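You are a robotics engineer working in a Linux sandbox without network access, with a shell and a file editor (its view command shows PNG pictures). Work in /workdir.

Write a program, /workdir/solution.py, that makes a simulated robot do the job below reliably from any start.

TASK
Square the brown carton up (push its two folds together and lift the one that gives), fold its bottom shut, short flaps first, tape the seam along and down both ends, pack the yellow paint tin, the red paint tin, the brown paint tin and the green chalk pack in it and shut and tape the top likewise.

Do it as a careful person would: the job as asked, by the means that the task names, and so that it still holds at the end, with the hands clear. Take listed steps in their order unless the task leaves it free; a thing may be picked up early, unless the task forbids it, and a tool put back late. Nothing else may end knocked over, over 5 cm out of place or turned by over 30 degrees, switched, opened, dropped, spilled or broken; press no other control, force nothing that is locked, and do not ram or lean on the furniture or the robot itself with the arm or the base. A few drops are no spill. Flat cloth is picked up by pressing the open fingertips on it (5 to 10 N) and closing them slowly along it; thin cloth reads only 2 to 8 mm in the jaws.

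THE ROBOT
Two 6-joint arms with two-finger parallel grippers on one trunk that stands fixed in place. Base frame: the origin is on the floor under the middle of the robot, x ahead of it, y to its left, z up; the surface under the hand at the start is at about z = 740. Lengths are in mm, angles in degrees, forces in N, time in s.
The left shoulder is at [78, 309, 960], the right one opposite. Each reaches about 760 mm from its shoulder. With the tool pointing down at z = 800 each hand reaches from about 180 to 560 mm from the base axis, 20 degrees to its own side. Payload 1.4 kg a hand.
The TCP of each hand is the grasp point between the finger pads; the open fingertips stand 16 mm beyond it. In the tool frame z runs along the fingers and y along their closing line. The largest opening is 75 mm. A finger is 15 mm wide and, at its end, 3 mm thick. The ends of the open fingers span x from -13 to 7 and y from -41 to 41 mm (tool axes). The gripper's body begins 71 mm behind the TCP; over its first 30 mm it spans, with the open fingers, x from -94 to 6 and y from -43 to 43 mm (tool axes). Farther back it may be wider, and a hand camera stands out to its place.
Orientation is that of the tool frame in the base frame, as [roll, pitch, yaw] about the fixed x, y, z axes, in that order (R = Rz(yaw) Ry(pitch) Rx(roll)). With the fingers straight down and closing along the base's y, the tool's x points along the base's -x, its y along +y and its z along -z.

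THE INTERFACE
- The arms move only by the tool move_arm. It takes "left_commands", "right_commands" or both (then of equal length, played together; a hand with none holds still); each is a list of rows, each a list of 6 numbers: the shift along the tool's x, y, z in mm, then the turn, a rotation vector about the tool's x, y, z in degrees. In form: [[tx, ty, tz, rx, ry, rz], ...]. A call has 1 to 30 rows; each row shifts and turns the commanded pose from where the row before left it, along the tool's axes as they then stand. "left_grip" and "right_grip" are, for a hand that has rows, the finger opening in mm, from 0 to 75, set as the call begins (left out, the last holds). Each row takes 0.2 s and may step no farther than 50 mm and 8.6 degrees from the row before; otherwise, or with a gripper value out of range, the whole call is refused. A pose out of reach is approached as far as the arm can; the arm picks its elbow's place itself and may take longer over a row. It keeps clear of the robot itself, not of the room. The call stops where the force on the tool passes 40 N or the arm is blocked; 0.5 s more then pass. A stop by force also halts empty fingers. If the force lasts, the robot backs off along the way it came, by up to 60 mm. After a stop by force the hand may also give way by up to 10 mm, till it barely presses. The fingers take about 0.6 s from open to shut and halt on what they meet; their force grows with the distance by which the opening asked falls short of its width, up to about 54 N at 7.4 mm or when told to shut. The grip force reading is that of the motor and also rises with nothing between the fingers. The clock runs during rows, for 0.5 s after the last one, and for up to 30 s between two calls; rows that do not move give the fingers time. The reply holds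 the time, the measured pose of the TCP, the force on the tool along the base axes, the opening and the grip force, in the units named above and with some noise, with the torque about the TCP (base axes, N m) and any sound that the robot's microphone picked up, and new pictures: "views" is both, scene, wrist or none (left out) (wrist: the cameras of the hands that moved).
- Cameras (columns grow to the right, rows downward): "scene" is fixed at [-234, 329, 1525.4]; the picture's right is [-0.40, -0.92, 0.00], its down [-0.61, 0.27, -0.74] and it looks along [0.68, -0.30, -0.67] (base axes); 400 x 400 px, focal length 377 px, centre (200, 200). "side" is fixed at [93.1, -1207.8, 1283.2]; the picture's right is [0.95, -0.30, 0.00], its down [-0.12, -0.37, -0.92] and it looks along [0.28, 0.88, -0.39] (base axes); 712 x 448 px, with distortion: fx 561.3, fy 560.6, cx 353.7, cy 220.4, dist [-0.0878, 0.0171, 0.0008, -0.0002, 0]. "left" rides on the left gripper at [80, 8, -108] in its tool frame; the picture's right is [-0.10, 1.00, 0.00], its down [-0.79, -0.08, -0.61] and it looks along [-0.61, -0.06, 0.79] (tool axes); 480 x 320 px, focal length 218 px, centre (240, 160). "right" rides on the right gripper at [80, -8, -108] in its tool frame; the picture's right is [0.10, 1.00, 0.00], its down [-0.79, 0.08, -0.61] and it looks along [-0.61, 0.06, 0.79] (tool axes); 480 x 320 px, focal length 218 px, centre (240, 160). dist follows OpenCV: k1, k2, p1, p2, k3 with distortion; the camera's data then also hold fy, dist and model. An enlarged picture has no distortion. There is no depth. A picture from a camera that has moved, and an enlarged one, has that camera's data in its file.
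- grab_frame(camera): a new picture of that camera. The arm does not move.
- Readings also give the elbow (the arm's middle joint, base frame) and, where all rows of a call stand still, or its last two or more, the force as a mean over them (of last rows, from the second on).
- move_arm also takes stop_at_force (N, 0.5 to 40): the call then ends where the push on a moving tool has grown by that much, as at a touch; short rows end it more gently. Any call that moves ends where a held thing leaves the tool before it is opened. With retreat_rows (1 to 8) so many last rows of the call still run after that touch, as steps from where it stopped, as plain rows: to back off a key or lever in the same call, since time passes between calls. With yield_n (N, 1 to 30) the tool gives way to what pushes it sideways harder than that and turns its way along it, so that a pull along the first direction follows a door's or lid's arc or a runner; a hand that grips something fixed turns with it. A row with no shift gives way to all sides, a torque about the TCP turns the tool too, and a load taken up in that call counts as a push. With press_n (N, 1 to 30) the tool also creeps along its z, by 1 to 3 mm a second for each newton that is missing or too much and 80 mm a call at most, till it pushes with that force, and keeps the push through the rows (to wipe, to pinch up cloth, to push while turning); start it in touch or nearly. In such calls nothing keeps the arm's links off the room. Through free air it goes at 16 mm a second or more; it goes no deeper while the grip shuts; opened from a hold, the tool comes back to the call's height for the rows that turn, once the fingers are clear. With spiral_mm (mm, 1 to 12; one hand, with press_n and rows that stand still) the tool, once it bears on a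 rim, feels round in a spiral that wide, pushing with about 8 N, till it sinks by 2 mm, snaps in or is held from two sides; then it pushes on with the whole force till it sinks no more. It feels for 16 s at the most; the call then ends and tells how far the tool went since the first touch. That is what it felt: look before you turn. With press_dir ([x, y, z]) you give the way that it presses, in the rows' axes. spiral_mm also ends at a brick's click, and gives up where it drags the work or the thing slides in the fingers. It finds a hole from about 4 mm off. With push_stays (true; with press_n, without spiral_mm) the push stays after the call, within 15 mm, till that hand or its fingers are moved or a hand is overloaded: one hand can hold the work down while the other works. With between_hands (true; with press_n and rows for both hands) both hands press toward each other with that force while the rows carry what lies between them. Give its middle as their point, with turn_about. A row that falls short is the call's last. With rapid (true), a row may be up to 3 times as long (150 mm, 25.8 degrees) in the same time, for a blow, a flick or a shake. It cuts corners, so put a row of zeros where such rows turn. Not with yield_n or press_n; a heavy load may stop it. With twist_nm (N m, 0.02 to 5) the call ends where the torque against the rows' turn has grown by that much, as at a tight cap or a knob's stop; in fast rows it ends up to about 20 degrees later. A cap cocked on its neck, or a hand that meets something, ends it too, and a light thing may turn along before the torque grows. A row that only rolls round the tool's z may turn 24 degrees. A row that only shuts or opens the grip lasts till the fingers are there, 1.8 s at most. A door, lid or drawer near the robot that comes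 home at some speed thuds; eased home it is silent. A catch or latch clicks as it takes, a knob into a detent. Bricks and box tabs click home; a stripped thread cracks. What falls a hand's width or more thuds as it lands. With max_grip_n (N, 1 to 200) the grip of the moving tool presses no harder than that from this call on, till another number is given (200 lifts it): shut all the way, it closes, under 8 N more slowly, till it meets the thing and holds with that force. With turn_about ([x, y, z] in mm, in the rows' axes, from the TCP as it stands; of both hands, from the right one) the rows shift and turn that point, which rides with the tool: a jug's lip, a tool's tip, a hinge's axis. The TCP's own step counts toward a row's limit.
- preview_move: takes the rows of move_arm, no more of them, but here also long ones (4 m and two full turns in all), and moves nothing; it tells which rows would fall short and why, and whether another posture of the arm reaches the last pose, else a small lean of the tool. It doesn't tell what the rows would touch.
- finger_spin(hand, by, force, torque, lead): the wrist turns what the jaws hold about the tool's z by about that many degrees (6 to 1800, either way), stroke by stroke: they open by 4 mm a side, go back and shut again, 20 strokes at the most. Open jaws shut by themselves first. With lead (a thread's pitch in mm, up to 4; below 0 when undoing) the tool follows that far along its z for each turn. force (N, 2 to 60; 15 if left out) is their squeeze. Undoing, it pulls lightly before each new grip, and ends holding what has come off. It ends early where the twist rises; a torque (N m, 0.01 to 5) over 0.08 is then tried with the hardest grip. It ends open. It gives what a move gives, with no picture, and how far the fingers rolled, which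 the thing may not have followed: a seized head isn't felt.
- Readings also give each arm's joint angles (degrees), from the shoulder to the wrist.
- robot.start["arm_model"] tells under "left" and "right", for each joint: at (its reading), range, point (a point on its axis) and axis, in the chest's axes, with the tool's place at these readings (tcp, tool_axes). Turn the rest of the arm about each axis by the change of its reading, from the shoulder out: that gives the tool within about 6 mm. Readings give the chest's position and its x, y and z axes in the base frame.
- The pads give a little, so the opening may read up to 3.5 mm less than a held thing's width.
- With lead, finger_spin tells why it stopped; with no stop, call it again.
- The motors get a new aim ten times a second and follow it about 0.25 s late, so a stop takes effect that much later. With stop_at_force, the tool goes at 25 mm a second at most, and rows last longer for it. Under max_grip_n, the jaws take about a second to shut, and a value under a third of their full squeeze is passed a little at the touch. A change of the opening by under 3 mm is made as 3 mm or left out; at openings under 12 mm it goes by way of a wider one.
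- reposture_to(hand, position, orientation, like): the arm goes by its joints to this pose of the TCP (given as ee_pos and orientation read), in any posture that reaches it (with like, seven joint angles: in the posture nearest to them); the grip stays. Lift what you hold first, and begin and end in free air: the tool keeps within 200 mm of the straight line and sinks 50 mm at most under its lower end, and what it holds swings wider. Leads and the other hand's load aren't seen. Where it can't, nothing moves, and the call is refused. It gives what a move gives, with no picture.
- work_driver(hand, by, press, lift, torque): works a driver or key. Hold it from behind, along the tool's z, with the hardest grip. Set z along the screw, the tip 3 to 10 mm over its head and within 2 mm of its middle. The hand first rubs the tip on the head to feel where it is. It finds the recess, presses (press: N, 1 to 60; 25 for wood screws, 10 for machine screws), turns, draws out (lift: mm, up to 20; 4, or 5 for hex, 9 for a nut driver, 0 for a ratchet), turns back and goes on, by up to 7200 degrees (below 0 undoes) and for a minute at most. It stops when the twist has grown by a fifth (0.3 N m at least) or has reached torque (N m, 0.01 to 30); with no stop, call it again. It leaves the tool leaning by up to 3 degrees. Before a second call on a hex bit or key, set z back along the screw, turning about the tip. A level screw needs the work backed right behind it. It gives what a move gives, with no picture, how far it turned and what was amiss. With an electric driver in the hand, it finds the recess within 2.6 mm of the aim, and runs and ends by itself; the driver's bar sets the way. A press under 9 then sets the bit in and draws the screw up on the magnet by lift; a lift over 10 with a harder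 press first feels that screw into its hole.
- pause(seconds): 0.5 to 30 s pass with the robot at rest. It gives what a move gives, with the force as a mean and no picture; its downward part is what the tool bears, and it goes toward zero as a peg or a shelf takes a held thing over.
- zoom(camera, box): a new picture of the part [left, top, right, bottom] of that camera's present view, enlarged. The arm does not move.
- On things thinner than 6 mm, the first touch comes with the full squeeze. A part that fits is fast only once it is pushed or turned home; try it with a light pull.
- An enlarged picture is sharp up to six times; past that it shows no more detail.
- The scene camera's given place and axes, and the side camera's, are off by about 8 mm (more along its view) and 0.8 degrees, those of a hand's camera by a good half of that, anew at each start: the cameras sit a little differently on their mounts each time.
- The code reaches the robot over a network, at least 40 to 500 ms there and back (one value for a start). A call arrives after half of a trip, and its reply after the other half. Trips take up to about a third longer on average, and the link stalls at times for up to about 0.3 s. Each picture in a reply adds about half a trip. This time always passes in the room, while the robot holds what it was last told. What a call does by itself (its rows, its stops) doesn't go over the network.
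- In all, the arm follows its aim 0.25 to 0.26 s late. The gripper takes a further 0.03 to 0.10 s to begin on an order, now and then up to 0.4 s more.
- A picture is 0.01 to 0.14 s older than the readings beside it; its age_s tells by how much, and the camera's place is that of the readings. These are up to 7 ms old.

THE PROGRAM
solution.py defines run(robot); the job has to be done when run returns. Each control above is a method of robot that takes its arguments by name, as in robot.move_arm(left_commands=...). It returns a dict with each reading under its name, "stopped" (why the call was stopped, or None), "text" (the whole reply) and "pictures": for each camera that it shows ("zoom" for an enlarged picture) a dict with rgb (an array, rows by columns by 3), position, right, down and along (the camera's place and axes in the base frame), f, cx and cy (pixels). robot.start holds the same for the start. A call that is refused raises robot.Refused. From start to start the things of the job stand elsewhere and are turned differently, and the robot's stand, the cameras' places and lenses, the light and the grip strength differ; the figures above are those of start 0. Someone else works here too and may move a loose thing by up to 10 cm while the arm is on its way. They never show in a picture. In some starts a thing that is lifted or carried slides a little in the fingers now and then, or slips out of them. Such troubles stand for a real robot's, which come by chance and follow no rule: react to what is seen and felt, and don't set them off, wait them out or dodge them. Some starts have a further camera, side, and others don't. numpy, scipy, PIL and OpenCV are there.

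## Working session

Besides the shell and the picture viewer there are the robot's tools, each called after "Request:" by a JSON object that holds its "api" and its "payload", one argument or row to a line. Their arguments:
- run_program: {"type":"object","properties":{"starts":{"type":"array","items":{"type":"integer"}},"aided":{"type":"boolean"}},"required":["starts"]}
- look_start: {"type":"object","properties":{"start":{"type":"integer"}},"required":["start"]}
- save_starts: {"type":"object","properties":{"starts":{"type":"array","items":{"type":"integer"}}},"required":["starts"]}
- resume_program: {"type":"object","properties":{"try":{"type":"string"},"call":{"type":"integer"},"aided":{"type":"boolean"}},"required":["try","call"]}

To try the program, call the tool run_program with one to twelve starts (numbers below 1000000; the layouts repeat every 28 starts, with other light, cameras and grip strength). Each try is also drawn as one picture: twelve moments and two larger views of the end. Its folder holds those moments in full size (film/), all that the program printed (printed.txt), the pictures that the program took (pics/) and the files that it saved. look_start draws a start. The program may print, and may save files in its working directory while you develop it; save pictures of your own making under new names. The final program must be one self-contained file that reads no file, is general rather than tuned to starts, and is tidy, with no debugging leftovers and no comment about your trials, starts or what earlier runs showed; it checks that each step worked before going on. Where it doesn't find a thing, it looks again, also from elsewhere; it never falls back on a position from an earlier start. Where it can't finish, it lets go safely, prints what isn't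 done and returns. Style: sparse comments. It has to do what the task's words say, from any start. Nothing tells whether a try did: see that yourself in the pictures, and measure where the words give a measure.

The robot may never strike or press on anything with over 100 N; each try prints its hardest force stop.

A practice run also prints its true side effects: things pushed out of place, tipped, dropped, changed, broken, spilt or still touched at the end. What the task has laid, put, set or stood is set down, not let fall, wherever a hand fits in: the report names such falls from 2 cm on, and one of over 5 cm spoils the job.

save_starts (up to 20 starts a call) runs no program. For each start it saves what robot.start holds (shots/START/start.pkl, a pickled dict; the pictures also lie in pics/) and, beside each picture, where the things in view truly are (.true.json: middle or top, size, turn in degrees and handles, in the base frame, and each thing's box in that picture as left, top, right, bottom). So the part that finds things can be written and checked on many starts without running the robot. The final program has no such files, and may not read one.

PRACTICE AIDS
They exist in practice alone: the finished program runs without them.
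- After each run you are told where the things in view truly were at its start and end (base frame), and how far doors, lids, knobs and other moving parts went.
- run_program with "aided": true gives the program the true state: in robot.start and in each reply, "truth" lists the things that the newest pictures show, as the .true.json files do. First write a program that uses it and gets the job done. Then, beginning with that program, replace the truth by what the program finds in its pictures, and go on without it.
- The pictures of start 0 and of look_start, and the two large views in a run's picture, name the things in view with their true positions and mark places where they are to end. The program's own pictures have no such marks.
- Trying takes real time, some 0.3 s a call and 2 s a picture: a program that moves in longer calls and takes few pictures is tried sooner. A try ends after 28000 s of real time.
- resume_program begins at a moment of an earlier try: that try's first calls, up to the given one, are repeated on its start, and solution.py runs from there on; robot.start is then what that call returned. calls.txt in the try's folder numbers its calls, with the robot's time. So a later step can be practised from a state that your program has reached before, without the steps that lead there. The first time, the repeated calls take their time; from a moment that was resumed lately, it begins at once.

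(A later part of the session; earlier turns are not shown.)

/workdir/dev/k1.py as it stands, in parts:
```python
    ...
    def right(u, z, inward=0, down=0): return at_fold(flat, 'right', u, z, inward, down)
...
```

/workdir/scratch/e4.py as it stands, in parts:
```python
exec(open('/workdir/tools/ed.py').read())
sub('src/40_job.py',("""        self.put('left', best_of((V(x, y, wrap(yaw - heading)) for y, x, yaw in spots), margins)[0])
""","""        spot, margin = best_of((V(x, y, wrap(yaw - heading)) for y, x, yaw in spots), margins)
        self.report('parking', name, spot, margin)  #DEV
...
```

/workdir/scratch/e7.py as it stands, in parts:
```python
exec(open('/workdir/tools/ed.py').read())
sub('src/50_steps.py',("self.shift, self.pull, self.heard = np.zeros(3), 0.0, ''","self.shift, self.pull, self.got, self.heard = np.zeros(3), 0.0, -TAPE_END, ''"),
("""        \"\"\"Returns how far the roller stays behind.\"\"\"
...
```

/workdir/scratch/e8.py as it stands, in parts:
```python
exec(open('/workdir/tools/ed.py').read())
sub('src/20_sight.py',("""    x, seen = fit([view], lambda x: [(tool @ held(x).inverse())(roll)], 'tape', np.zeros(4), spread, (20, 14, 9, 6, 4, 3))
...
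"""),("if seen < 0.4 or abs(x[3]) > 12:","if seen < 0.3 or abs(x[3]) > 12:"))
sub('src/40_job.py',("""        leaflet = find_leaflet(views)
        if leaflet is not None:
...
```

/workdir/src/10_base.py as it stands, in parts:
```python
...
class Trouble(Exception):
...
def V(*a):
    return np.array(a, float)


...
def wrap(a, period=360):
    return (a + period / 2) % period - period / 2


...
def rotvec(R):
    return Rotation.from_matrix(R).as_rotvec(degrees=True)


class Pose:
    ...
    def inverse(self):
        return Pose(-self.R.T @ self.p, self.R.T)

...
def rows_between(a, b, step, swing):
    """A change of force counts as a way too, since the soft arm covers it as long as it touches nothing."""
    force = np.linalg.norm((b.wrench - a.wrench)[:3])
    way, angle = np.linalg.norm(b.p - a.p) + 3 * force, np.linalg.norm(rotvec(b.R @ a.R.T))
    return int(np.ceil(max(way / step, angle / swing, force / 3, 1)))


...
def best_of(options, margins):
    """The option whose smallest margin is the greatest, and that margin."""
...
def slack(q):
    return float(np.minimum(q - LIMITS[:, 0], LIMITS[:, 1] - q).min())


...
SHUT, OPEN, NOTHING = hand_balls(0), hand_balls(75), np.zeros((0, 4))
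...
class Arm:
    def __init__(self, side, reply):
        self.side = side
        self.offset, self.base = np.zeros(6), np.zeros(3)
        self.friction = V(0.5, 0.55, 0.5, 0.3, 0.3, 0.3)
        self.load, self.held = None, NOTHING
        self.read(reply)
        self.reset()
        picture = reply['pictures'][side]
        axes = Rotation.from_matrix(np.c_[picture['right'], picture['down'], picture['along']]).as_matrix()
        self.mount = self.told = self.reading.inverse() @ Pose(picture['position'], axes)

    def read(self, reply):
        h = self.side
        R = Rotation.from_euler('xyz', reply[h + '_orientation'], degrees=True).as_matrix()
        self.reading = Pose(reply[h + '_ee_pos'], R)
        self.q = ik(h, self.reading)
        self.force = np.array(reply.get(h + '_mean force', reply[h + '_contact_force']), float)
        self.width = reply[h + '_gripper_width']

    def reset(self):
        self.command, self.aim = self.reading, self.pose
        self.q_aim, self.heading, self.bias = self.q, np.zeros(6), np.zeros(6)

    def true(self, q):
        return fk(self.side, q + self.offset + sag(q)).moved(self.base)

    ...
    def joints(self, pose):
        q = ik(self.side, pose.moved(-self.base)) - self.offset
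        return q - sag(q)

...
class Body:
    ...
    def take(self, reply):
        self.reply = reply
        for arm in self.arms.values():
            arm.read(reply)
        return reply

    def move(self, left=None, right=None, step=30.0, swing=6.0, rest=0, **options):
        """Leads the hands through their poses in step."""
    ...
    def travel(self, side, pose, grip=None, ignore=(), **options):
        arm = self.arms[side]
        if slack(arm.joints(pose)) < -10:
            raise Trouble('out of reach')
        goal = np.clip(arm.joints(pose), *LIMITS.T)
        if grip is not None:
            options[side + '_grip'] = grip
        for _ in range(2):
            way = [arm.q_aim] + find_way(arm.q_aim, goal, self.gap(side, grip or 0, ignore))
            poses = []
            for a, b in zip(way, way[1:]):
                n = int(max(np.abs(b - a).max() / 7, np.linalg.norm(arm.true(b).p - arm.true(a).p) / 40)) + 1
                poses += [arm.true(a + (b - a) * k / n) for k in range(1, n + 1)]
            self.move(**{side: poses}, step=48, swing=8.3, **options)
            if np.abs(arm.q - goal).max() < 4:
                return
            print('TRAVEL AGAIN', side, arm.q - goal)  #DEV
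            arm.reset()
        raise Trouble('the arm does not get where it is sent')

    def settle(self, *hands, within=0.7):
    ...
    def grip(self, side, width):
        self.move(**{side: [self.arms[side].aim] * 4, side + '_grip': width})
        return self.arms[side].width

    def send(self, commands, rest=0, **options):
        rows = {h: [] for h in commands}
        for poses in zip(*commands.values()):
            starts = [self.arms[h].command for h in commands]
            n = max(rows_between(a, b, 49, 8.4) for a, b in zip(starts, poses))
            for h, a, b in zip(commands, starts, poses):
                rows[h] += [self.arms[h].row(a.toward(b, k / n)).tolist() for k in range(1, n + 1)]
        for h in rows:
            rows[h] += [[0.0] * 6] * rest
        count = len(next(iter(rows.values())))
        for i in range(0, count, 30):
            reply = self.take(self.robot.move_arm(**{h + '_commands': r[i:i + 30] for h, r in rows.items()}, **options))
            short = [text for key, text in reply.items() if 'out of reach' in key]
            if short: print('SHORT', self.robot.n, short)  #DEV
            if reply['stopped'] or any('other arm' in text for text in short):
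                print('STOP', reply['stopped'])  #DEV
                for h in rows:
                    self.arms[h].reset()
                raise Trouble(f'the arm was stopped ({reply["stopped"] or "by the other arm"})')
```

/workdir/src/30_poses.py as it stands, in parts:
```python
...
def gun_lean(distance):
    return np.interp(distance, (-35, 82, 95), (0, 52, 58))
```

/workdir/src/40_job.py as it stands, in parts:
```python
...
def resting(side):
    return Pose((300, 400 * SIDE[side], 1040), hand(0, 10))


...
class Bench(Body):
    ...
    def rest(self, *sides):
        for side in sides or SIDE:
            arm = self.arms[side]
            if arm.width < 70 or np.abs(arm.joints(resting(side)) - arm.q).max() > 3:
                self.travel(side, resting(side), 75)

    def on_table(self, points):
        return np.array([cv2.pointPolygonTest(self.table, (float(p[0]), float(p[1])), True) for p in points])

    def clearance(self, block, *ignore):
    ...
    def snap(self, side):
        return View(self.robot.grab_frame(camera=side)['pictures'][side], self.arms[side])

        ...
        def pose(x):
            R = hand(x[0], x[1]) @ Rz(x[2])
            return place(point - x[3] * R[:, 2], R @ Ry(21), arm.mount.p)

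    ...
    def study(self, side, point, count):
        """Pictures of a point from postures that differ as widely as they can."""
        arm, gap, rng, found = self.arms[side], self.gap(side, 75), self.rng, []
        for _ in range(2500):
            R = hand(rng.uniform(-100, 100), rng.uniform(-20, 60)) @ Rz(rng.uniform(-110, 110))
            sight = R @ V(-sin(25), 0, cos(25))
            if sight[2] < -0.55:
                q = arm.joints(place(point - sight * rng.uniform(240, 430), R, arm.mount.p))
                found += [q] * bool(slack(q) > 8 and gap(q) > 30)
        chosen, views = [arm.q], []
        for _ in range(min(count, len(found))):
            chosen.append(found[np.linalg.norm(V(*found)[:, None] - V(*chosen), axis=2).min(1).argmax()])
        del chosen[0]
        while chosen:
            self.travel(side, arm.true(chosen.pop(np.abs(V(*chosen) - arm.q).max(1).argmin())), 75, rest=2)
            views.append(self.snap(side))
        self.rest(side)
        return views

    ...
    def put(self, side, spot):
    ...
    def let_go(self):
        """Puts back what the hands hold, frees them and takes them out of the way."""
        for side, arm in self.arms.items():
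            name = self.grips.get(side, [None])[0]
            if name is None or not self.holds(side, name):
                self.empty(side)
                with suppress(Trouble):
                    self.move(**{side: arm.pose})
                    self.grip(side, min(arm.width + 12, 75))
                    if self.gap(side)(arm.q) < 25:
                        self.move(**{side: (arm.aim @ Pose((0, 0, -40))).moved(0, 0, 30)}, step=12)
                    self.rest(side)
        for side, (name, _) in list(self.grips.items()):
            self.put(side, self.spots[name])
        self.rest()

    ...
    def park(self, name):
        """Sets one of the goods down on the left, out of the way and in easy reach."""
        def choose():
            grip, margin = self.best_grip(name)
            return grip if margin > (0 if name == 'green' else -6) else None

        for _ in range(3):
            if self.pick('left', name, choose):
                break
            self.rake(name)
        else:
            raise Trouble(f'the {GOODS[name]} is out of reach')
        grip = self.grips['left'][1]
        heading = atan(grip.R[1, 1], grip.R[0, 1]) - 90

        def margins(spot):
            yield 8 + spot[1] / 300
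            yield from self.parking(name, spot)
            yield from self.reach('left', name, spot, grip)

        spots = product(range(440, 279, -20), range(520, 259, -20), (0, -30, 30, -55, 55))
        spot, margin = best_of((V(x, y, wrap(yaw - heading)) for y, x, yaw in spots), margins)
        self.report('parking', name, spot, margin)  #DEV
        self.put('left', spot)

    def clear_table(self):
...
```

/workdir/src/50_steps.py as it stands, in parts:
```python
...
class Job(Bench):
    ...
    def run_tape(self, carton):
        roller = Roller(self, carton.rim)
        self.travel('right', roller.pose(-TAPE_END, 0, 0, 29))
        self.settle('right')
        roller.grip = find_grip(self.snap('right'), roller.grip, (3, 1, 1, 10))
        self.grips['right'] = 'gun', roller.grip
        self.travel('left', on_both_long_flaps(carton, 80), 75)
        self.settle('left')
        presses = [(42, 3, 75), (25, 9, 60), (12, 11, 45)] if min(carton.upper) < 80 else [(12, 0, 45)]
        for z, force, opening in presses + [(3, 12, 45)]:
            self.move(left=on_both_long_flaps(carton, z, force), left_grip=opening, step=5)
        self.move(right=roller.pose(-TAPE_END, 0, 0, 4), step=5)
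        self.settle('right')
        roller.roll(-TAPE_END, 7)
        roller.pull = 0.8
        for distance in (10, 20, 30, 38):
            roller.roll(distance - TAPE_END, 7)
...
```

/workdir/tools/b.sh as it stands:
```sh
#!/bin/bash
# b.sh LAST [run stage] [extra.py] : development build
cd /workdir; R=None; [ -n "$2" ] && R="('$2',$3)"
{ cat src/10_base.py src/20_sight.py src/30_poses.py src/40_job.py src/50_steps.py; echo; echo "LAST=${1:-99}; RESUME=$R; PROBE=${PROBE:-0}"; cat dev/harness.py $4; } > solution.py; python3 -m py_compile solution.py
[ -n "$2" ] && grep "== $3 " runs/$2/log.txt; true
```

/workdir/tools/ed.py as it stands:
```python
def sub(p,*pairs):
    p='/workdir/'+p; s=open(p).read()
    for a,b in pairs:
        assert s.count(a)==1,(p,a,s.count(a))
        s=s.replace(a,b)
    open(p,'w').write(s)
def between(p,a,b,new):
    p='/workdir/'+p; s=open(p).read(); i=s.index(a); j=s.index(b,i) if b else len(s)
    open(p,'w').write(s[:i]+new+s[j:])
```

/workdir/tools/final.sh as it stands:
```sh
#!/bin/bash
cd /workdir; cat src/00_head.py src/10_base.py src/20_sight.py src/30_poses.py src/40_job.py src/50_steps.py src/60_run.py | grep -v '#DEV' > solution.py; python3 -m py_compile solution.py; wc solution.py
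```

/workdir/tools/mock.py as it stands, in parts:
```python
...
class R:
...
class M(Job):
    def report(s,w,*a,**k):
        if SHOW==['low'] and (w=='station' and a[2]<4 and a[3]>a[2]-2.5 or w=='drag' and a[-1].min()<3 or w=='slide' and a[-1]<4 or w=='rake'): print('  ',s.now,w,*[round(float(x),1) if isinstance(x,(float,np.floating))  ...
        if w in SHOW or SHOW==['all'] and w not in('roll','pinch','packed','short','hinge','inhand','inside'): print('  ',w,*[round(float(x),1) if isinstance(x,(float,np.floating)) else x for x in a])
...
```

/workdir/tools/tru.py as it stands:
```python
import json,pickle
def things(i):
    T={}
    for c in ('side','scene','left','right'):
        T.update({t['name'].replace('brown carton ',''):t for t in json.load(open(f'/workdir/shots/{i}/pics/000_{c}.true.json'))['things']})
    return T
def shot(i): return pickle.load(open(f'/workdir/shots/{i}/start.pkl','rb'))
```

```bash
cd /workdir; cat > scratch/e1.py <<'EOF'
exec(open('/workdir/tools/ed.py').read())
sub('src/10_base.py',
("""        self.load, self.held = None, NOTHING
        self.read(reply)
""", """        self.load, self.held, self.adrift = None, NOTHING, False
        self.read(reply)
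"""),
("""            if np.abs(arm.q - goal).max() < 4:
                return
            print('TRAVEL AGAIN', side, arm.q - goal)  #DEV
            arm.reset()
        raise Trouble('the arm does not get where it is sent')
""", """            if rows_between(arm.pose, arm.true(goal), 22, 4) == 1:
                return
            print('TRAVEL AGAIN', side, arm.q - goal)  #DEV
            arm.reset()
            arm.adrift = True
        raise Trouble('the arm does not get where it is sent')

    def anchor(self, side):
        \"\"\"Sets the commanded pose anew, as a row that falls short shifts it by an unknown amount.\"\"\"
        arm = self.arms[side]
        angles = Rotation.from_matrix(arm.command.R).as_euler('xyz', degrees=True)
        with suppress(self.robot.Refused):
            self.take(self.robot.reposture_to(hand=side, position=arm.command.p.tolist(), orientation=angles.tolist(),
                                              like=self.reply[side + '_joint angles']))
            arm.adrift = False
        print('ANCHOR', side, arm.adrift, arm.reading.p - arm.command.p, rotvec(arm.reading.R @ arm.command.R.T))  #DEV
"""),
("""            short = [text for key, text in reply.items() if 'out of reach' in key]
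            if short: print('SHORT', self.robot.n, short)  #DEV
""", """            short = [text for key, text in reply.items() if 'out of reach' in key]
            if short: print('SHORT', self.robot.n, [key for key in reply if 'out of reach' in key], short)  #DEV
            for h in rows:
                self.arms[h].adrift |= bool(short)
"""))
sub('src/40_job.py',
("""                self.travel(side, resting(side), 75)

""", """                self.travel(side, resting(side), 75)
            if arm.adrift:
                self.anchor(side)

"""),
("""            self.travel(side, arm.true(chosen.pop(np.abs(V(*chosen) - arm.q).max(1).argmin())), 75, rest=2)
            views.append(self.snap(side))
""", """            with suppress(Trouble):
                self.travel(side, arm.true(chosen.pop(np.abs(V(*chosen) - arm.q).max(1).argmin())), 75, rest=2)
                views.append(self.snap(side))
"""),
("""        \"\"\"Puts back what the hands hold, frees them and takes them out of the way.\"\"\"
        for side, arm in self.arms.items():
""", """        \"\"\"Stops pushing, puts back what the hands hold, frees them and takes them out of the way.\"\"\"
        with suppress(Trouble):
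            self.move(self.left.pose, self.right.pose)
        for side, arm in self.arms.items():
"""),
("""                    self.move(**{side: arm.pose})
                    self.grip(side, min(arm.width + 12, 75))
""", """                    self.grip(side, min(arm.width + 12, 75))
"""),
("""        spot, margin = best_of((V(x, y, wrap(yaw - heading)) for y, x, yaw in spots), margins)
        self.report('parking', name, spot, margin)  #DEV
        self.put('left', spot)
""", """        self.put('left', best_of((V(x, y, wrap(yaw - heading)) for y, x, yaw in spots), margins)[0])
"""))
sub('src/50_steps.py',
("""        self.grips['right'] = 'gun', roller.grip
""", """        self.grips['right'] = 'gun', roller.grip
        if min(slack(self.right.joints(roller.pose(d, gun_lean(d), 0))) for d in (-TAPE_END, -120, TAPE_END)) < -1:
            raise Trouble('the tape gun has slipped too far in the hand')
"""))
EOF
python3 scratch/e1.py; sed -n 1,80p tools/mock.py
```

```text
import sys,pickle,time,traceback; sys.path.insert(0,'/workdir/tools')
from tru import shot
exec(compile(''.join(open(f'/workdir/src/{f}.py').read() for f in ('10_base','20_sight','30_poses','40_job','50_steps')),'all.py','exec'))
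np.set_printoptions(precision=0,suppress=True,linewidth=200)
L=pickle.load(open('/workdir/scratch/layouts.pkl','rb'))
NEAR=[170,230,240,385,230,220,230,200,240,220,320,240,220,190,310,320,330,175,200,330,215,335,250,300,290,235,235,285]
SHOW=sys.argv[1].split(',')
class R:
    n=0; start=shot(0); Refused=KeyError
class M(Job):
    def report(s,w,*a,**k):
        if SHOW==['low'] and (w=='station' and a[2]<4 and a[3]>a[2]-2.5 or w=='drag' and a[-1].min()<3 or w=='slide' and a[-1]<4 or w=='rake'): print('  ',s.now,w,*[round(float(x),1) if isinstance(x,(float,np.floating)) else x for x in a])
        if w in SHOW or SHOW==['all'] and w not in('roll','pinch','packed','short','hinge','inhand','inside'): print('  ',w,*[round(float(x),1) if isinstance(x,(float,np.floating)) else x for x in a])
    def send(s,commands,rest=0,**o):
        s.robot.n+=1
        for h in commands:
            a=s.arms[h]; a.q=a.q_aim; a.width=o.get(h+'_grip',a.width); w=a.__dict__.pop('worst',(99,))
            if w[0]<-0.5: print('   LIMIT',s.now,h,V(*w))
            if a.width==0 and s.want: a.width=s.want
            own=a.balls(a.q)
            for n,b in s.blocks.items():
                if n not in('carton',s.target) and b.gap(own)<0: print('   HIT',s.now,h,n,round(b.gap(own)))
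        g=gap_between(*[a.balls(a.q) for a in s.arms.values()])
        if g<0: print('   NEAR',s.now,round(g))
    want=0; target=None
    def lift(s,side,name,grip):
        s.want=20 if name=='gun' else SIZES[name][1]; r=super().lift(side,name,grip); s.want=0; return r
    def pick(s,side,name,choose): s.target=name; return super().pick(side,name,choose)
    def put(s,side,spot): s.report('put',s.grips[side][0],spot); super().put(side,spot)
    def rake(s,name): s.report('rake',name); super().rake(name)
    def snap(s,side):
        v=View.__new__(View); v.arm=s.arms[side]; v.q=v.arm.q; return v
    def check_pinch(s,side): pass
    def push_folds(s,flat): s.expected=[sheared(flat,85)]
    def glances(s): return []
    def calibrate(s,*a): pass
    def survey(s):
        l=s.l; s.blocks.pop('unseen'); s.note_carton(Carton(*l['flat'])); e=s.edge
        s.table=np.float32([[e,-800],[e,430],[e+700,430],[e+700,-800]])[:,None]
        for n in ('leaflet','gun',*GOODS): s.note(n,l[n])
    def locate(s,name,views=()): pass
    def shows_inside(s,name): s.travel('left', in_slot(s.carton, name, 16, 225), 75); return True
    def still_there(s,side,name): return True
    def look(s):
        g=(s.expected+[s.carton])[0]; s.blocks['carton']=g.block; s.rest(); s.views=[]
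        for side,k in SIDE.items():
            if not s.view(side,g.block.pose.p,-45*k): print('   NO VIEW',side,g)
            s.rest(side)
        s.note_carton(g); return g
    def crease_short_flap(s,*a): pass
def tape_shown(views,rim): return [1+(unit(rim.inverse()(v.camera().p)-V(103,0,-20))[0]) for v in views]
def find_grip(v,g,s): return g
Roller.roll=lambda s,d,f,lean=None,left=None:(setattr(s,'heard','rip') or s.bench.move(left,s.pose(d,gun_lean(d) if lean is None else lean,f)),0)[1]
for i in map(int,sys.argv[3:]):
    j=M(R()); j.l=L[i]; j.edge=NEAR[i]; t=time.time(); print('start',i)
    for k,(name,step) in enumerate(j.steps()[:int(sys.argv[2])]):
        j.now=k
        try: step()
        except Trouble as e: print('   TROUBLE',k,e); break
    print('  calls',j.robot.n,'cpu',round(time.time()-t))
```

```bash
cd /workdir; cat > scratch/e2.py <<'EOF'
exec(open('/workdir/tools/ed.py').read())
sub('src/10_base.py',
("""            if rows_between(arm.pose, arm.true(goal), 22, 4) == 1:
""", """            off = arm.true(goal).inverse() @ arm.pose
            if np.linalg.norm(off.p) < 25 and np.linalg.norm(rotvec(off.R)) < 5:
"""))
EOF
python3 scratch/e2.py; python3 tools/mock.py low 15 3 0 7; tools/b.sh 99; awk 'length > 130' src/*.py | grep -v '#DEV' | wc -l; python3 -m pyflakes --version 2>/dev/null
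```

```text
start 3
   3 station short_flaps_room [450   0 -96] 0.1 0.1
   3 station short_flaps_room [450   0 -96] 0.1 0.1
   7 station packing_room [475 100 -30] 1.9 1.9
   LIMIT 7 left [-3. 23. 61. 34. 85. 82. 83.]
  calls 638 cpu 41
start 0
   13 station taping_room [460  90 -16] 2.1 2.1
  calls 637 cpu 27
start 7
  calls 604 cpu 21
5
```

Request:
{"api": "run_program", "payload": {
  "starts": [87,48,56,57,58,60,61,62,64,66,67,68],
  "aided": true
}}

```text
start 87: the program ran to its end; ended at 2524 s after 1170 calls; force stops 0; side effects: none; picture: runs/115_start87/film.png
truly, at the start (base frame, mm): yellow paint tin middle [517.0, 207.0, 759.0], turned -108.0 degrees; brown carton inside top [451.0, -43.0, 813.0], turned -97.0 degrees; red paint tin middle [504.0, 114.0, 759.0], turned 166.0 degrees; brown paint tin middle [593.0, 173.0, 759.0], turned -179.0 degrees; green chalk pack middle [582.0, 327.0, 753.0], turned -18.0 degrees; brown carton front bottom flap middle [409.0, -38.0, 742.0], turned to 0.0 degrees (shut 90.0, open 0.0); brown carton left bottom flap middle [416.0, -9.0, 748.0], turned to 0.0 degrees (shut 90.0, open 0.0); brown carton back bottom flap middle [393.0, -177.0, 751.0], turned to 0.0 degrees (shut 90.0, open 0.0); brown carton right bottom flap middle [394.0, -208.0, 744.0], turned to -0.0 degrees (shut 90.0, open 0.0); brown carton left wall middle [498.0, -18.0, 748.0], turned to 2.0 degrees (shut 90.0, open 0.0); brown carton back wall middle [479.0, -187.0, 751.0], turned to 178.0 degrees (shut 90.0, open 0.0); brown carton right wall middle [475.0, -217.0, 744.0], turned to 2.0 degrees (shut 90.0, open 0.0); brown carton left top flap middle [580.0, -28.0, 748.0], turned to 0.0 degrees (shut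 90.0, open 0.0); brown carton front top flap middle [581.0, -58.0, 742.0], turned to 0.0 degrees (shut 90.0, open 0.0); brown carton back top flap middle [565.0, -197.0, 751.0], turned to 0.0 degrees (shut 90.0, open 0.0); brown carton right top flap middle [557.0, -227.0, 744.0], turned to -0.0 degrees (shut 90.0, open 0.0)
truly, at the end (base frame, mm): brown carton middle [531.0, 3.0, 792.0], turned -28.0 degrees; yellow paint tin middle [516.0, -116.0, 766.0], turned -23.0 degrees; brown carton inside top [497.0, -60.0, 748.0], turned -28.0 degrees; red paint tin middle [485.0, -9.0, 766.0], turned 111.0 degrees; brown paint tin middle [551.0, -50.0, 766.0], turned 66.0 degrees; green chalk pack middle [453.0, -73.0, 760.0], turned -118.0 degrees; brown carton back wall middle [470.0, -127.0, 792.0], turned to 92.8 degrees (shut 90.0, open 0.0); brown carton back top flap middle [486.0, -95.0, 843.0], turned to 90.0 degrees (shut 90.0, open 0.0); brown carton left top flap middle [442.0, -30.0, 839.0], turned to 90.0 degrees (shut 90.0, open 0.0)
truly, parts that move: brown carton front bottom flap turns from 90 (shut) to 0 (open) degrees: 0 at the start, -0.9 to 90.3 on the way, 90 at the end; brown carton left bottom flap turns from 90 (shut) to 0 (open) degrees: 0 at the start, 0 to 156.9 on the way, 89.7 at the end; brown carton back bottom flap turns from 90 (shut) to 0 (open) degrees: 0 at the start, -19.5 to 90.3 on the way, 90 at the end; brown carton right bottom flap turns from 90 (shut) to 0 (open) degrees: -0 at the start, -0 to 133.5 on the way, 89.7 at the end; brown carton left wall turns from 90 (shut) to 0 (open) degrees: 2 at the start, 2 to 135 on the way, 87.2 at the end; brown carton back wall turns from 90 (shut) to 0 (open) degrees: 178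 at the start, 45 to 178 on the way, 92.8 at the end; brown carton right wall turns from 90 (shut) to 0 (open) degrees: 2 at the start, 2 to 135 on the way, 87.2 at the end; brown carton left top flap turns from 90 (shut) to 0 (open) degrees: 0 at the start, 0 to 137.7 on the way, 90 at the end
done 1170

start 48: the program ran to its end; ended at 1980 s after 1090 calls; force stops 0; side effects: none; picture: runs/115_start48/film.png
truly, at the start (base frame, mm): brown carton middle [429.0, -110.0, 742.0], turned 10.0 degrees; yellow paint tin middle [593.0, 124.0, 759.0], turned -49.0 degrees; brown carton inside top [436.0, -154.0, 813.0], turned 10.0 degrees; red paint tin middle [365.0, 180.0, 759.0], turned -156.0 degrees; brown paint tin middle [584.0, 248.0, 759.0], turned -100.0 degrees; green chalk pack middle [308.0, 79.0, 753.0], turned -107.0 degrees; brown carton left wall middle [399.0, -115.0, 748.0], turned to 2.0 degrees (shut 90.0, open 0.0); brown carton left top flap middle [386.0, -34.0, 748.0], turned to 0.0 degrees (shut 90.0, open 0.0); brown carton left bottom flap middle [413.0, -196.0, 748.0], turned to 0.0 degrees (shut 90.0, open 0.0); brown carton front top flap middle [415.0, -25.0, 742.0], turned to 0.0 degrees (shut 90.0, open 0.0); brown carton front bottom flap middle [443.0, -195.0, 742.0], turned to 0.0 degrees (shut 90.0, open 0.0); brown carton back wall middle [567.0, -87.0, 751.0], turned to 178.0 degrees (shut 90.0, open 0.0); brown carton back top flap middle [553.0, -2.0, 751.0], turned to 0.0 degrees (shut 90.0, open 0.0); brown carton back bottom flap middle [581.0, -172.0, 751.0], turned to 0.0 degrees (shut 90.0, open 0.0); brown carton right top flap middle [583.0, 0.0, 744.0], turned to -0.0 degrees (shut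 90.0, open 0.0)
truly, at the end (base frame, mm): brown carton middle [539.0, 61.0, 792.0], turned -27.0 degrees; yellow paint tin middle [525.0, -59.0, 766.0], turned 21.0 degrees; brown carton inside top [506.0, -3.0, 748.0], turned -27.0 degrees; red paint tin middle [491.0, 45.0, 766.0], turned 107.0 degrees; brown paint tin middle [560.0, 13.0, 766.0], turned 119.0 degrees; green chalk pack middle [462.0, -16.0, 760.0], turned -118.0 degrees; red tape gun middle [434.0, -540.0, 769.0], turned 20.0 degrees; brown carton left top flap middle [451.0, 27.0, 839.0], turned to 90.0 degrees (shut 90.0, open 0.0)
truly, parts that move: brown carton left wall turns from 90 (shut) to 0 (open) degrees: 2 at the start, 2 to 135 on the way, 87.2 at the end; brown carton left top flap turns from 90 (shut) to 0 (open) degrees: 0 at the start, 0 to 137.7 on the way, 90 at the end; brown carton left bottom flap turns from 90 (shut) to 0 (open) degrees: 0 at the start, 0 to 136.6 on the way, 89.7 at the end; brown carton front top flap turns from 90 (shut) to 0 (open) degrees: 0 at the start, -0.9 to 90.3 on the way, 90.3 at the end; brown carton front bottom flap turns from 90 (shut) to 0 (open) degrees: 0 at the start, -1.7 to 90.4 on the way, 90 at the end; brown carton back wall turns from 90 (shut) to 0 (open) degrees: 178 at the start, 45 to 178 on the way, 92.8 at the end; brown carton back top flap turns from 90 (shut) to 0 (open) degrees: 0 at the start, -1.5 to 90.3 on the way, 90.1 at the end; brown carton back bottom flap turns from 90 (shut) to 0 (open) degrees: 0 at the start, -19.1 to 90.3 on the way, 90 at the end
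done 1090

start 56: the program ran to its end; ended at 2999 s after 1572 calls; force stops 0; side effects: none; picture: runs/115_start56/film.png
truly, at the start (base frame, mm): brown carton middle [391.0, -208.0, 742.0], turned -110.0 degrees; yellow paint tin middle [368.0, 18.0, 759.0], turned 62.0 degrees; brown carton inside top [350.0, -192.0, 813.0], turned -110.0 degrees; red paint tin middle [369.0, 192.0, 759.0], turned 145.0 degrees; brown paint tin middle [469.0, 87.0, 759.0], turned 75.0 degrees; green chalk pack middle [279.0, 107.0, 753.0], turned -117.0 degrees; brown carton left wall middle [402.0, -180.0, 748.0], turned to 2.0 degrees (shut 90.0, open 0.0); brown carton left bottom flap middle [325.0, -151.0, 748.0], turned to 0.0 degrees (shut 90.0, open 0.0); brown carton front bottom flap middle [311.0, -178.0, 742.0], turned to 0.0 degrees (shut 90.0, open 0.0); brown carton left top flap middle [479.0, -209.0, 748.0], turned to 0.0 degrees (shut 90.0, open 0.0); brown carton front top flap middle [472.0, -238.0, 742.0], turned to 0.0 degrees (shut 90.0, open 0.0); brown carton back wall middle [343.0, -339.0, 751.0], turned to 178.0 degrees (shut 90.0, open 0.0); brown carton back bottom flap middle [262.0, -309.0, 751.0], turned to 0.0 degrees (shut 90.0, open 0.0); brown carton right wall middle [332.0, -367.0, 744.0], turned to 2.0 degrees (shut 90.0, open 0.0); brown carton back top flap middle [423.0, -369.0, 751.0], turned to 0.0 degrees (shut 90.0, open 0.0); brown carton right bottom flap middle [255.0, -338.0, 744.0], turned to -0.0 degrees (shut 90.0, open 0.0)
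truly, at the end (base frame, mm): brown carton middle [483.0, -124.0, 792.0], turned -34.0 degrees; yellow paint tin middle [437.0, -216.0, 768.0], turned -34.0 degrees; brown carton inside top [443.0, -184.0, 748.0], turned -34.0 degrees; red paint tin middle [436.0, -130.0, 766.0], turned 61.0 degrees; brown paint tin middle [501.0, -173.0, 766.0], turned -41.0 degrees; green chalk pack middle [395.0, -191.0, 760.0], turned 56.0 degrees; brown carton back top flap middle [426.0, -216.0, 843.0], turned to 90.1 degrees (shut 90.0, open 0.0); brown carton back wall middle [406.0, -246.0, 792.0], turned to 92.0 degrees (shut 90.0, open 0.0); brown carton left top flap middle [390.0, -147.0, 839.0], turned to 89.9 degrees (shut 90.0, open 0.0); brown carton right top flap middle [499.0, -223.0, 839.0], turned to 89.9 degrees (shut 90.0, open 0.0); red tape gun middle [384.0, -616.0, 769.0], turned 48.0 degrees; brown carton front top flap middle [463.0, -154.0, 843.0], turned to 90.3 degrees (shut 90.0, open 0.0); brown carton left wall middle [360.0, -128.0, 792.0], turned to 88.0 degrees (shut 90.0, open 0.0); brown carton back bottom flap middle [426.0, -216.0, 742.0], turned to 90.0 degrees (shut 90.0, open 0.0); brown carton right wall middle [529.0, -242.0, 792.0], turned to 88.0 degrees (shut 90.0, open 0.0); brown carton left bottom flap middle [390.0, -147.0, 745.0], turned to 89.7 degrees (shut 90.0, open 0.0)
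truly, parts that move: brown carton left wall turns from 90 (shut) to 0 (open) degrees: 2 at the start, 2 to 135.1 on the way, 88 at the end; brown carton left bottom flap turns from 90 (shut) to 0 (open) degrees: 0 at the start, -0.7 to 143.9 on the way, 89.7 at the end; brown carton front bottom flap turns from 90 (shut) to 0 (open) degrees: 0 at the start, -1.5 to 90.4 on the way, 90 at the end; brown carton left top flap turns from 90 (shut) to 0 (open) degrees: 0 at the start, 0 to 137.9 on the way, 89.9 at the end; brown carton front top flap turns from 90 (shut) to 0 (open) degrees: 0 at the start, -0.1 to 90.3 on the way, 90.3 at the end; brown carton back wall turns from 90 (shut) to 0 (open) degrees: 178 at the start, 45 to 178 on the way, 92 at the end; brown carton back bottom flap turns from 90 (shut) to 0 (open) degrees: 0 at the start, -19.1 to 90.3 on the way, 90 at the end; brown carton right wall turns from 90 (shut) to 0 (open) degrees: 2 at the start, 2 to 135.1 on the way, 88 at the end
FAILED 13 tape the top 1572 Trouble('the arm does not get where it is sent')

start 57: the program ran to its end; ended at 2088 s after 1178 calls; force stops 0; side effects: none; picture: runs/115_start57/film.png
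truly, at the start (base frame, mm): brown carton middle [385.0, -263.0, 742.0], turned -16.0 degrees; yellow paint tin middle [330.0, 47.0, 759.0], turned -167.0 degrees; brown carton inside top [373.0, -306.0, 813.0], turned -16.0 degrees; red paint tin middle [389.0, -61.0, 759.0], turned 134.0 degrees; brown paint tin middle [468.0, 123.0, 759.0], turned 118.0 degrees; green chalk pack middle [378.0, 167.0, 753.0], turned 123.0 degrees; brown carton left wall middle [356.0, -255.0, 748.0], turned to 2.0 degrees (shut 90.0, open 0.0); brown carton left top flap middle [380.0, -175.0, 748.0], turned to 0.0 degrees (shut 90.0, open 0.0); brown carton left bottom flap middle [333.0, -334.0, 748.0], turned to 0.0 degrees (shut 90.0, open 0.0); brown carton front top flap middle [410.0, -180.0, 742.0], turned to 0.0 degrees (shut 90.0, open 0.0); brown carton front bottom flap middle [361.0, -346.0, 742.0], turned to 0.0 degrees (shut 90.0, open 0.0); brown carton back wall middle [519.0, -303.0, 751.0], turned to 178.0 degrees (shut 90.0, open 0.0); brown carton back top flap middle [544.0, -220.0, 751.0], turned to 0.0 degrees (shut 90.0, open 0.0); brown carton back bottom flap middle [495.0, -385.0, 751.0], turned to 0.0 degrees (shut 90.0, open 0.0); brown carton right bottom flap middle [525.0, -390.0, 744.0], turned to -0.0 degrees (shut 90.0, open 0.0); red tape gun middle [479.0, -561.0, 769.0], turned -12.0 degrees
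truly, at the end (base frame, mm): brown carton middle [518.0, 37.0, 792.0], turned -34.0 degrees; yellow paint tin middle [493.0, -80.0, 766.0], turned -108.0 degrees; brown carton inside top [478.0, -22.0, 748.0], turned -34.0 degrees; red paint tin middle [471.0, 29.0, 766.0], turned 23.0 degrees; brown paint tin middle [534.0, -16.0, 766.0], turned 67.0 degrees; green chalk pack middle [434.0, -31.0, 760.0], turned -124.0 degrees; red tape gun middle [483.0, -557.0, 769.0], turned -11.0 degrees; brown carton back wall middle [443.0, -86.0, 792.0], turned to 92.8 degrees (shut 90.0, open 0.0); brown carton back top flap middle [463.0, -56.0, 843.0], turned to 90.2 degrees (shut 90.0, open 0.0); brown carton right top flap middle [535.0, -62.0, 839.0], turned to 90.0 degrees (shut 90.0, open 0.0)
truly, parts that move: brown carton left wall turns from 90 (shut) to 0 (open) degrees: 2 at the start, 2 to 135 on the way, 87.2 at the end; brown carton left top flap turns from 90 (shut) to 0 (open) degrees: 0 at the start, 0 to 137.8 on the way, 90 at the end; brown carton left bottom flap turns from 90 (shut) to 0 (open) degrees: 0 at the start, 0 to 139.3 on the way, 89.7 at the end; brown carton front top flap turns from 90 (shut) to 0 (open) degrees: 0 at the start, -0.5 to 90.3 on the way, 90.3 at the end; brown carton front bottom flap turns from 90 (shut) to 0 (open) degrees: 0 at the start, -0.8 to 90.3 on the way, 90 at the end; brown carton back wall turns from 90 (shut) to 0 (open) degrees: 178 at the start, 45 to 178 on the way, 92.8 at the end; brown carton back top flap turns from 90 (shut) to 0 (open) degrees: 0 at the start, -0.8 to 90.3 on the way, 90.2 at the end; brown carton back bottom flap turns from 90 (shut) to 0 (open) degrees: 0 at the start, -19.7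 to 90.3 on the way, 90 at the end
done 1178

start 58: the program ran to its end; ended at 2112 s after 1088 calls; force stops 0; side effects: none; picture: runs/115_start58/film.png
truly, at the start (base frame, mm): brown carton middle [351.0, -74.0, 742.0], turned -88.0 degrees; yellow paint tin middle [592.0, 59.0, 759.0], turned 168.0 degrees; brown carton inside top [307.0, -76.0, 813.0], turned -88.0 degrees; red paint tin middle [454.0, 216.0, 759.0], turned 146.0 degrees; brown paint tin middle [361.0, 132.0, 759.0], turned -132.0 degrees; green chalk pack middle [470.0, 106.0, 753.0], turned -173.0 degrees; brown carton left bottom flap middle [268.0, -47.0, 748.0], turned to 0.0 degrees (shut 90.0, open 0.0); brown carton front bottom flap middle [265.0, -77.0, 742.0], turned to 0.0 degrees (shut 90.0, open 0.0); brown carton left wall middle [350.0, -44.0, 748.0], turned to 2.0 degrees (shut 90.0, open 0.0); brown carton back bottom flap middle [270.0, -217.0, 751.0], turned to 0.0 degrees (shut 90.0, open 0.0); brown carton back wall middle [356.0, -214.0, 751.0], turned to 178.0 degrees (shut 90.0, open 0.0); brown carton right bottom flap middle [275.0, -247.0, 744.0], turned to -0.0 degrees (shut 90.0, open 0.0); brown carton left top flap middle [433.0, -41.0, 748.0], turned to 0.0 degrees (shut 90.0, open 0.0); brown carton right wall middle [357.0, -244.0, 744.0], turned to 2.0 degrees (shut 90.0, open 0.0); brown carton front top flap middle [437.0, -71.0, 742.0], turned to 0.0 degrees (shut 90.0, open 0.0); brown carton back top flap middle [442.0, -211.0, 751.0], turned to 0.0 degrees (shut 90.0, open 0.0)
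truly, at the end (base frame, mm): brown carton middle [544.0, 63.0, 792.0], turned -27.0 degrees; yellow paint tin middle [529.0, -55.0, 766.0], turned -64.0 degrees; brown carton inside top [511.0, -1.0, 748.0], turned -27.0 degrees; red paint tin middle [497.0, 51.0, 766.0], turned 42.0 degrees; brown paint tin middle [561.0, 13.0, 766.0], turned -179.0 degrees; green chalk pack middle [468.0, -13.0, 760.0], turned -117.0 degrees; red tape gun middle [503.0, -445.0, 769.0], turned 23.0 degrees; brown carton left top flap middle [456.0, 29.0, 839.0], turned to 90.0 degrees (shut 90.0, open 0.0)
truly, parts that move: brown carton left bottom flap turns from 90 (shut) to 0 (open) degrees: 0 at the start, 0 to 136.9 on the way, 89.7 at the end; brown carton front bottom flap turns from 90 (shut) to 0 (open) degrees: 0 at the start, -0.7 to 90.3 on the way, 90 at the end; brown carton left wall turns from 90 (shut) to 0 (open) degrees: 2 at the start, 2 to 135 on the way, 87.2 at the end; brown carton back bottom flap turns from 90 (shut) to 0 (open) degrees: 0 at the start, -18.7 to 90.3 on the way, 90 at the end; brown carton back wall turns from 90 (shut) to 0 (open) degrees: 178 at the start, 45 to 178 on the way, 92.8 at the end; brown carton right bottom flap turns from 90 (shut) to 0 (open) degrees: -0 at the start, -0 to 135.5 on the way, 89.7 at the end; brown carton left top flap turns from 90 (shut) to 0 (open) degrees: 0 at the start, 0 to 137.8 on the way, 90 at the end; brown carton right wall turns from 90 (shut) to 0 (open) degrees: 2 at the start, 2 to 135 on the way, 87.2 at the end
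done 1088

start 60: the program ran to its end; ended at 1908 s after 1067 calls; force stops 0; side effects: none; picture: runs/115_start60/film.png
truly, at the start (base frame, mm): brown carton middle [370.0, -160.0, 742.0], turned -90.0 degrees; yellow paint tin middle [412.0, -17.0, 759.0], turned -178.0 degrees; brown carton inside top [325.0, -160.0, 813.0], turned -90.0 degrees; red paint tin middle [554.0, 7.0, 759.0], turned 107.0 degrees; brown paint tin middle [445.0, 180.0, 759.0], turned 11.0 degrees; green chalk pack middle [361.0, 83.0, 753.0], turned -141.0 degrees; brown carton left bottom flap middle [288.0, -130.0, 748.0], turned to 0.0 degrees (shut 90.0, open 0.0); brown carton front bottom flap middle [284.0, -160.0, 742.0], turned to 0.0 degrees (shut 90.0, open 0.0); brown carton left wall middle [370.0, -130.0, 748.0], turned to 2.0 degrees (shut 90.0, open 0.0); brown carton back bottom flap middle [284.0, -300.0, 751.0], turned to 0.0 degrees (shut 90.0, open 0.0); brown carton back wall middle [370.0, -300.0, 751.0], turned to 178.0 degrees (shut 90.0, open 0.0); brown carton right bottom flap middle [288.0, -330.0, 744.0], turned to -0.0 degrees (shut 90.0, open 0.0); brown carton left top flap middle [452.0, -130.0, 748.0], turned to 0.0 degrees (shut 90.0, open 0.0); brown carton front top flap middle [456.0, -160.0, 742.0], turned to 0.0 degrees (shut 90.0, open 0.0); brown carton right wall middle [370.0, -330.0, 744.0], turned to 2.0 degrees (shut 90.0, open 0.0); brown carton back top flap middle [456.0, -300.0, 751.0], turned to 0.0 degrees (shut 90.0, open 0.0)
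truly, at the end (base frame, mm): brown carton middle [510.0, 27.0, 792.0], turned -34.0 degrees; yellow paint tin middle [485.0, -88.0, 766.0], turned -61.0 degrees; brown carton inside top [470.0, -32.0, 748.0], turned -34.0 degrees; red paint tin middle [464.0, 20.0, 766.0], turned 14.0 degrees; brown paint tin middle [528.0, -21.0, 766.0], turned -150.0 degrees; green chalk pack middle [427.0, -41.0, 760.0], turned -125.0 degrees; red tape gun middle [412.0, -556.0, 769.0], turned 10.0 degrees; brown carton back wall middle [435.0, -95.0, 792.0], turned to 92.8 degrees (shut 90.0, open 0.0); brown carton back top flap middle [455.0, -66.0, 843.0], turned to 90.1 degrees (shut 90.0, open 0.0); brown carton right top flap middle [526.0, -73.0, 839.0], turned to 90.0 degrees (shut 90.0, open 0.0)
truly, parts that move: brown carton left bottom flap turns from 90 (shut) to 0 (open) degrees: 0 at the start, 0 to 136.8 on the way, 89.7 at the end; brown carton front bottom flap turns from 90 (shut) to 0 (open) degrees: 0 at the start, -1.7 to 90.4 on the way, 90 at the end; brown carton left wall turns from 90 (shut) to 0 (open) degrees: 2 at the start, 2 to 135 on the way, 87.2 at the end; brown carton back bottom flap turns from 90 (shut) to 0 (open) degrees: 0 at the start, -17.7 to 90.3 on the way, 90 at the end; brown carton back wall turns from 90 (shut) to 0 (open) degrees: 178 at the start, 45 to 178 on the way, 92.8 at the end; brown carton right bottom flap turns from 90 (shut) to 0 (open) degrees: -0 at the start, -0 to 134.3 on the way, 89.7 at the end; brown carton left top flap turns from 90 (shut) to 0 (open) degrees: 0 at the start, 0 to 137.8 on the way, 90 at the end; brown carton front top flap turns from 90 (shut) to 0 (open) degrees: 0 at the start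, -0.4 to 90.3 on the way, 90.3 at the end
done 1067

start 61: the program ran to its end; ended at 2261 s after 1069 calls; force stops 0; side effects: none; picture: runs/115_start61/film.png
truly, at the start (base frame, mm): brown carton middle [522.0, 48.0, 742.0], turned -91.0 degrees; yellow paint tin middle [366.0, 205.0, 759.0], turned -86.0 degrees; brown carton inside top [478.0, 49.0, 813.0], turned -91.0 degrees; red paint tin middle [386.0, 310.0, 759.0], turned 104.0 degrees; brown paint tin middle [290.0, 126.0, 759.0], turned -154.0 degrees; green chalk pack middle [600.0, 218.0, 753.0], turned 178.0 degrees; brown carton back bottom flap middle [433.0, -89.0, 751.0], turned to 0.0 degrees (shut 90.0, open 0.0); brown carton right bottom flap middle [436.0, -120.0, 744.0], turned to -0.0 degrees (shut 90.0, open 0.0); brown carton front bottom flap middle [436.0, 50.0, 742.0], turned to 0.0 degrees (shut 90.0, open 0.0); brown carton left bottom flap middle [440.0, 80.0, 748.0], turned to 0.0 degrees (shut 90.0, open 0.0); brown carton back wall middle [519.0, -91.0, 751.0], turned to 178.0 degrees (shut 90.0, open 0.0); brown carton right wall middle [518.0, -122.0, 744.0], turned to 2.0 degrees (shut 90.0, open 0.0); brown carton left wall middle [523.0, 79.0, 748.0], turned to 2.0 degrees (shut 90.0, open 0.0); brown carton back top flap middle [605.0, -93.0, 751.0], turned to 0.0 degrees (shut 90.0, open 0.0); brown carton right top flap middle [601.0, -123.0, 744.0], turned to -0.0 degrees (shut 90.0, open 0.0); brown carton left top flap middle [605.0, 77.0, 748.0], turned to 0.0 degrees (shut 90.0, open 0.0)
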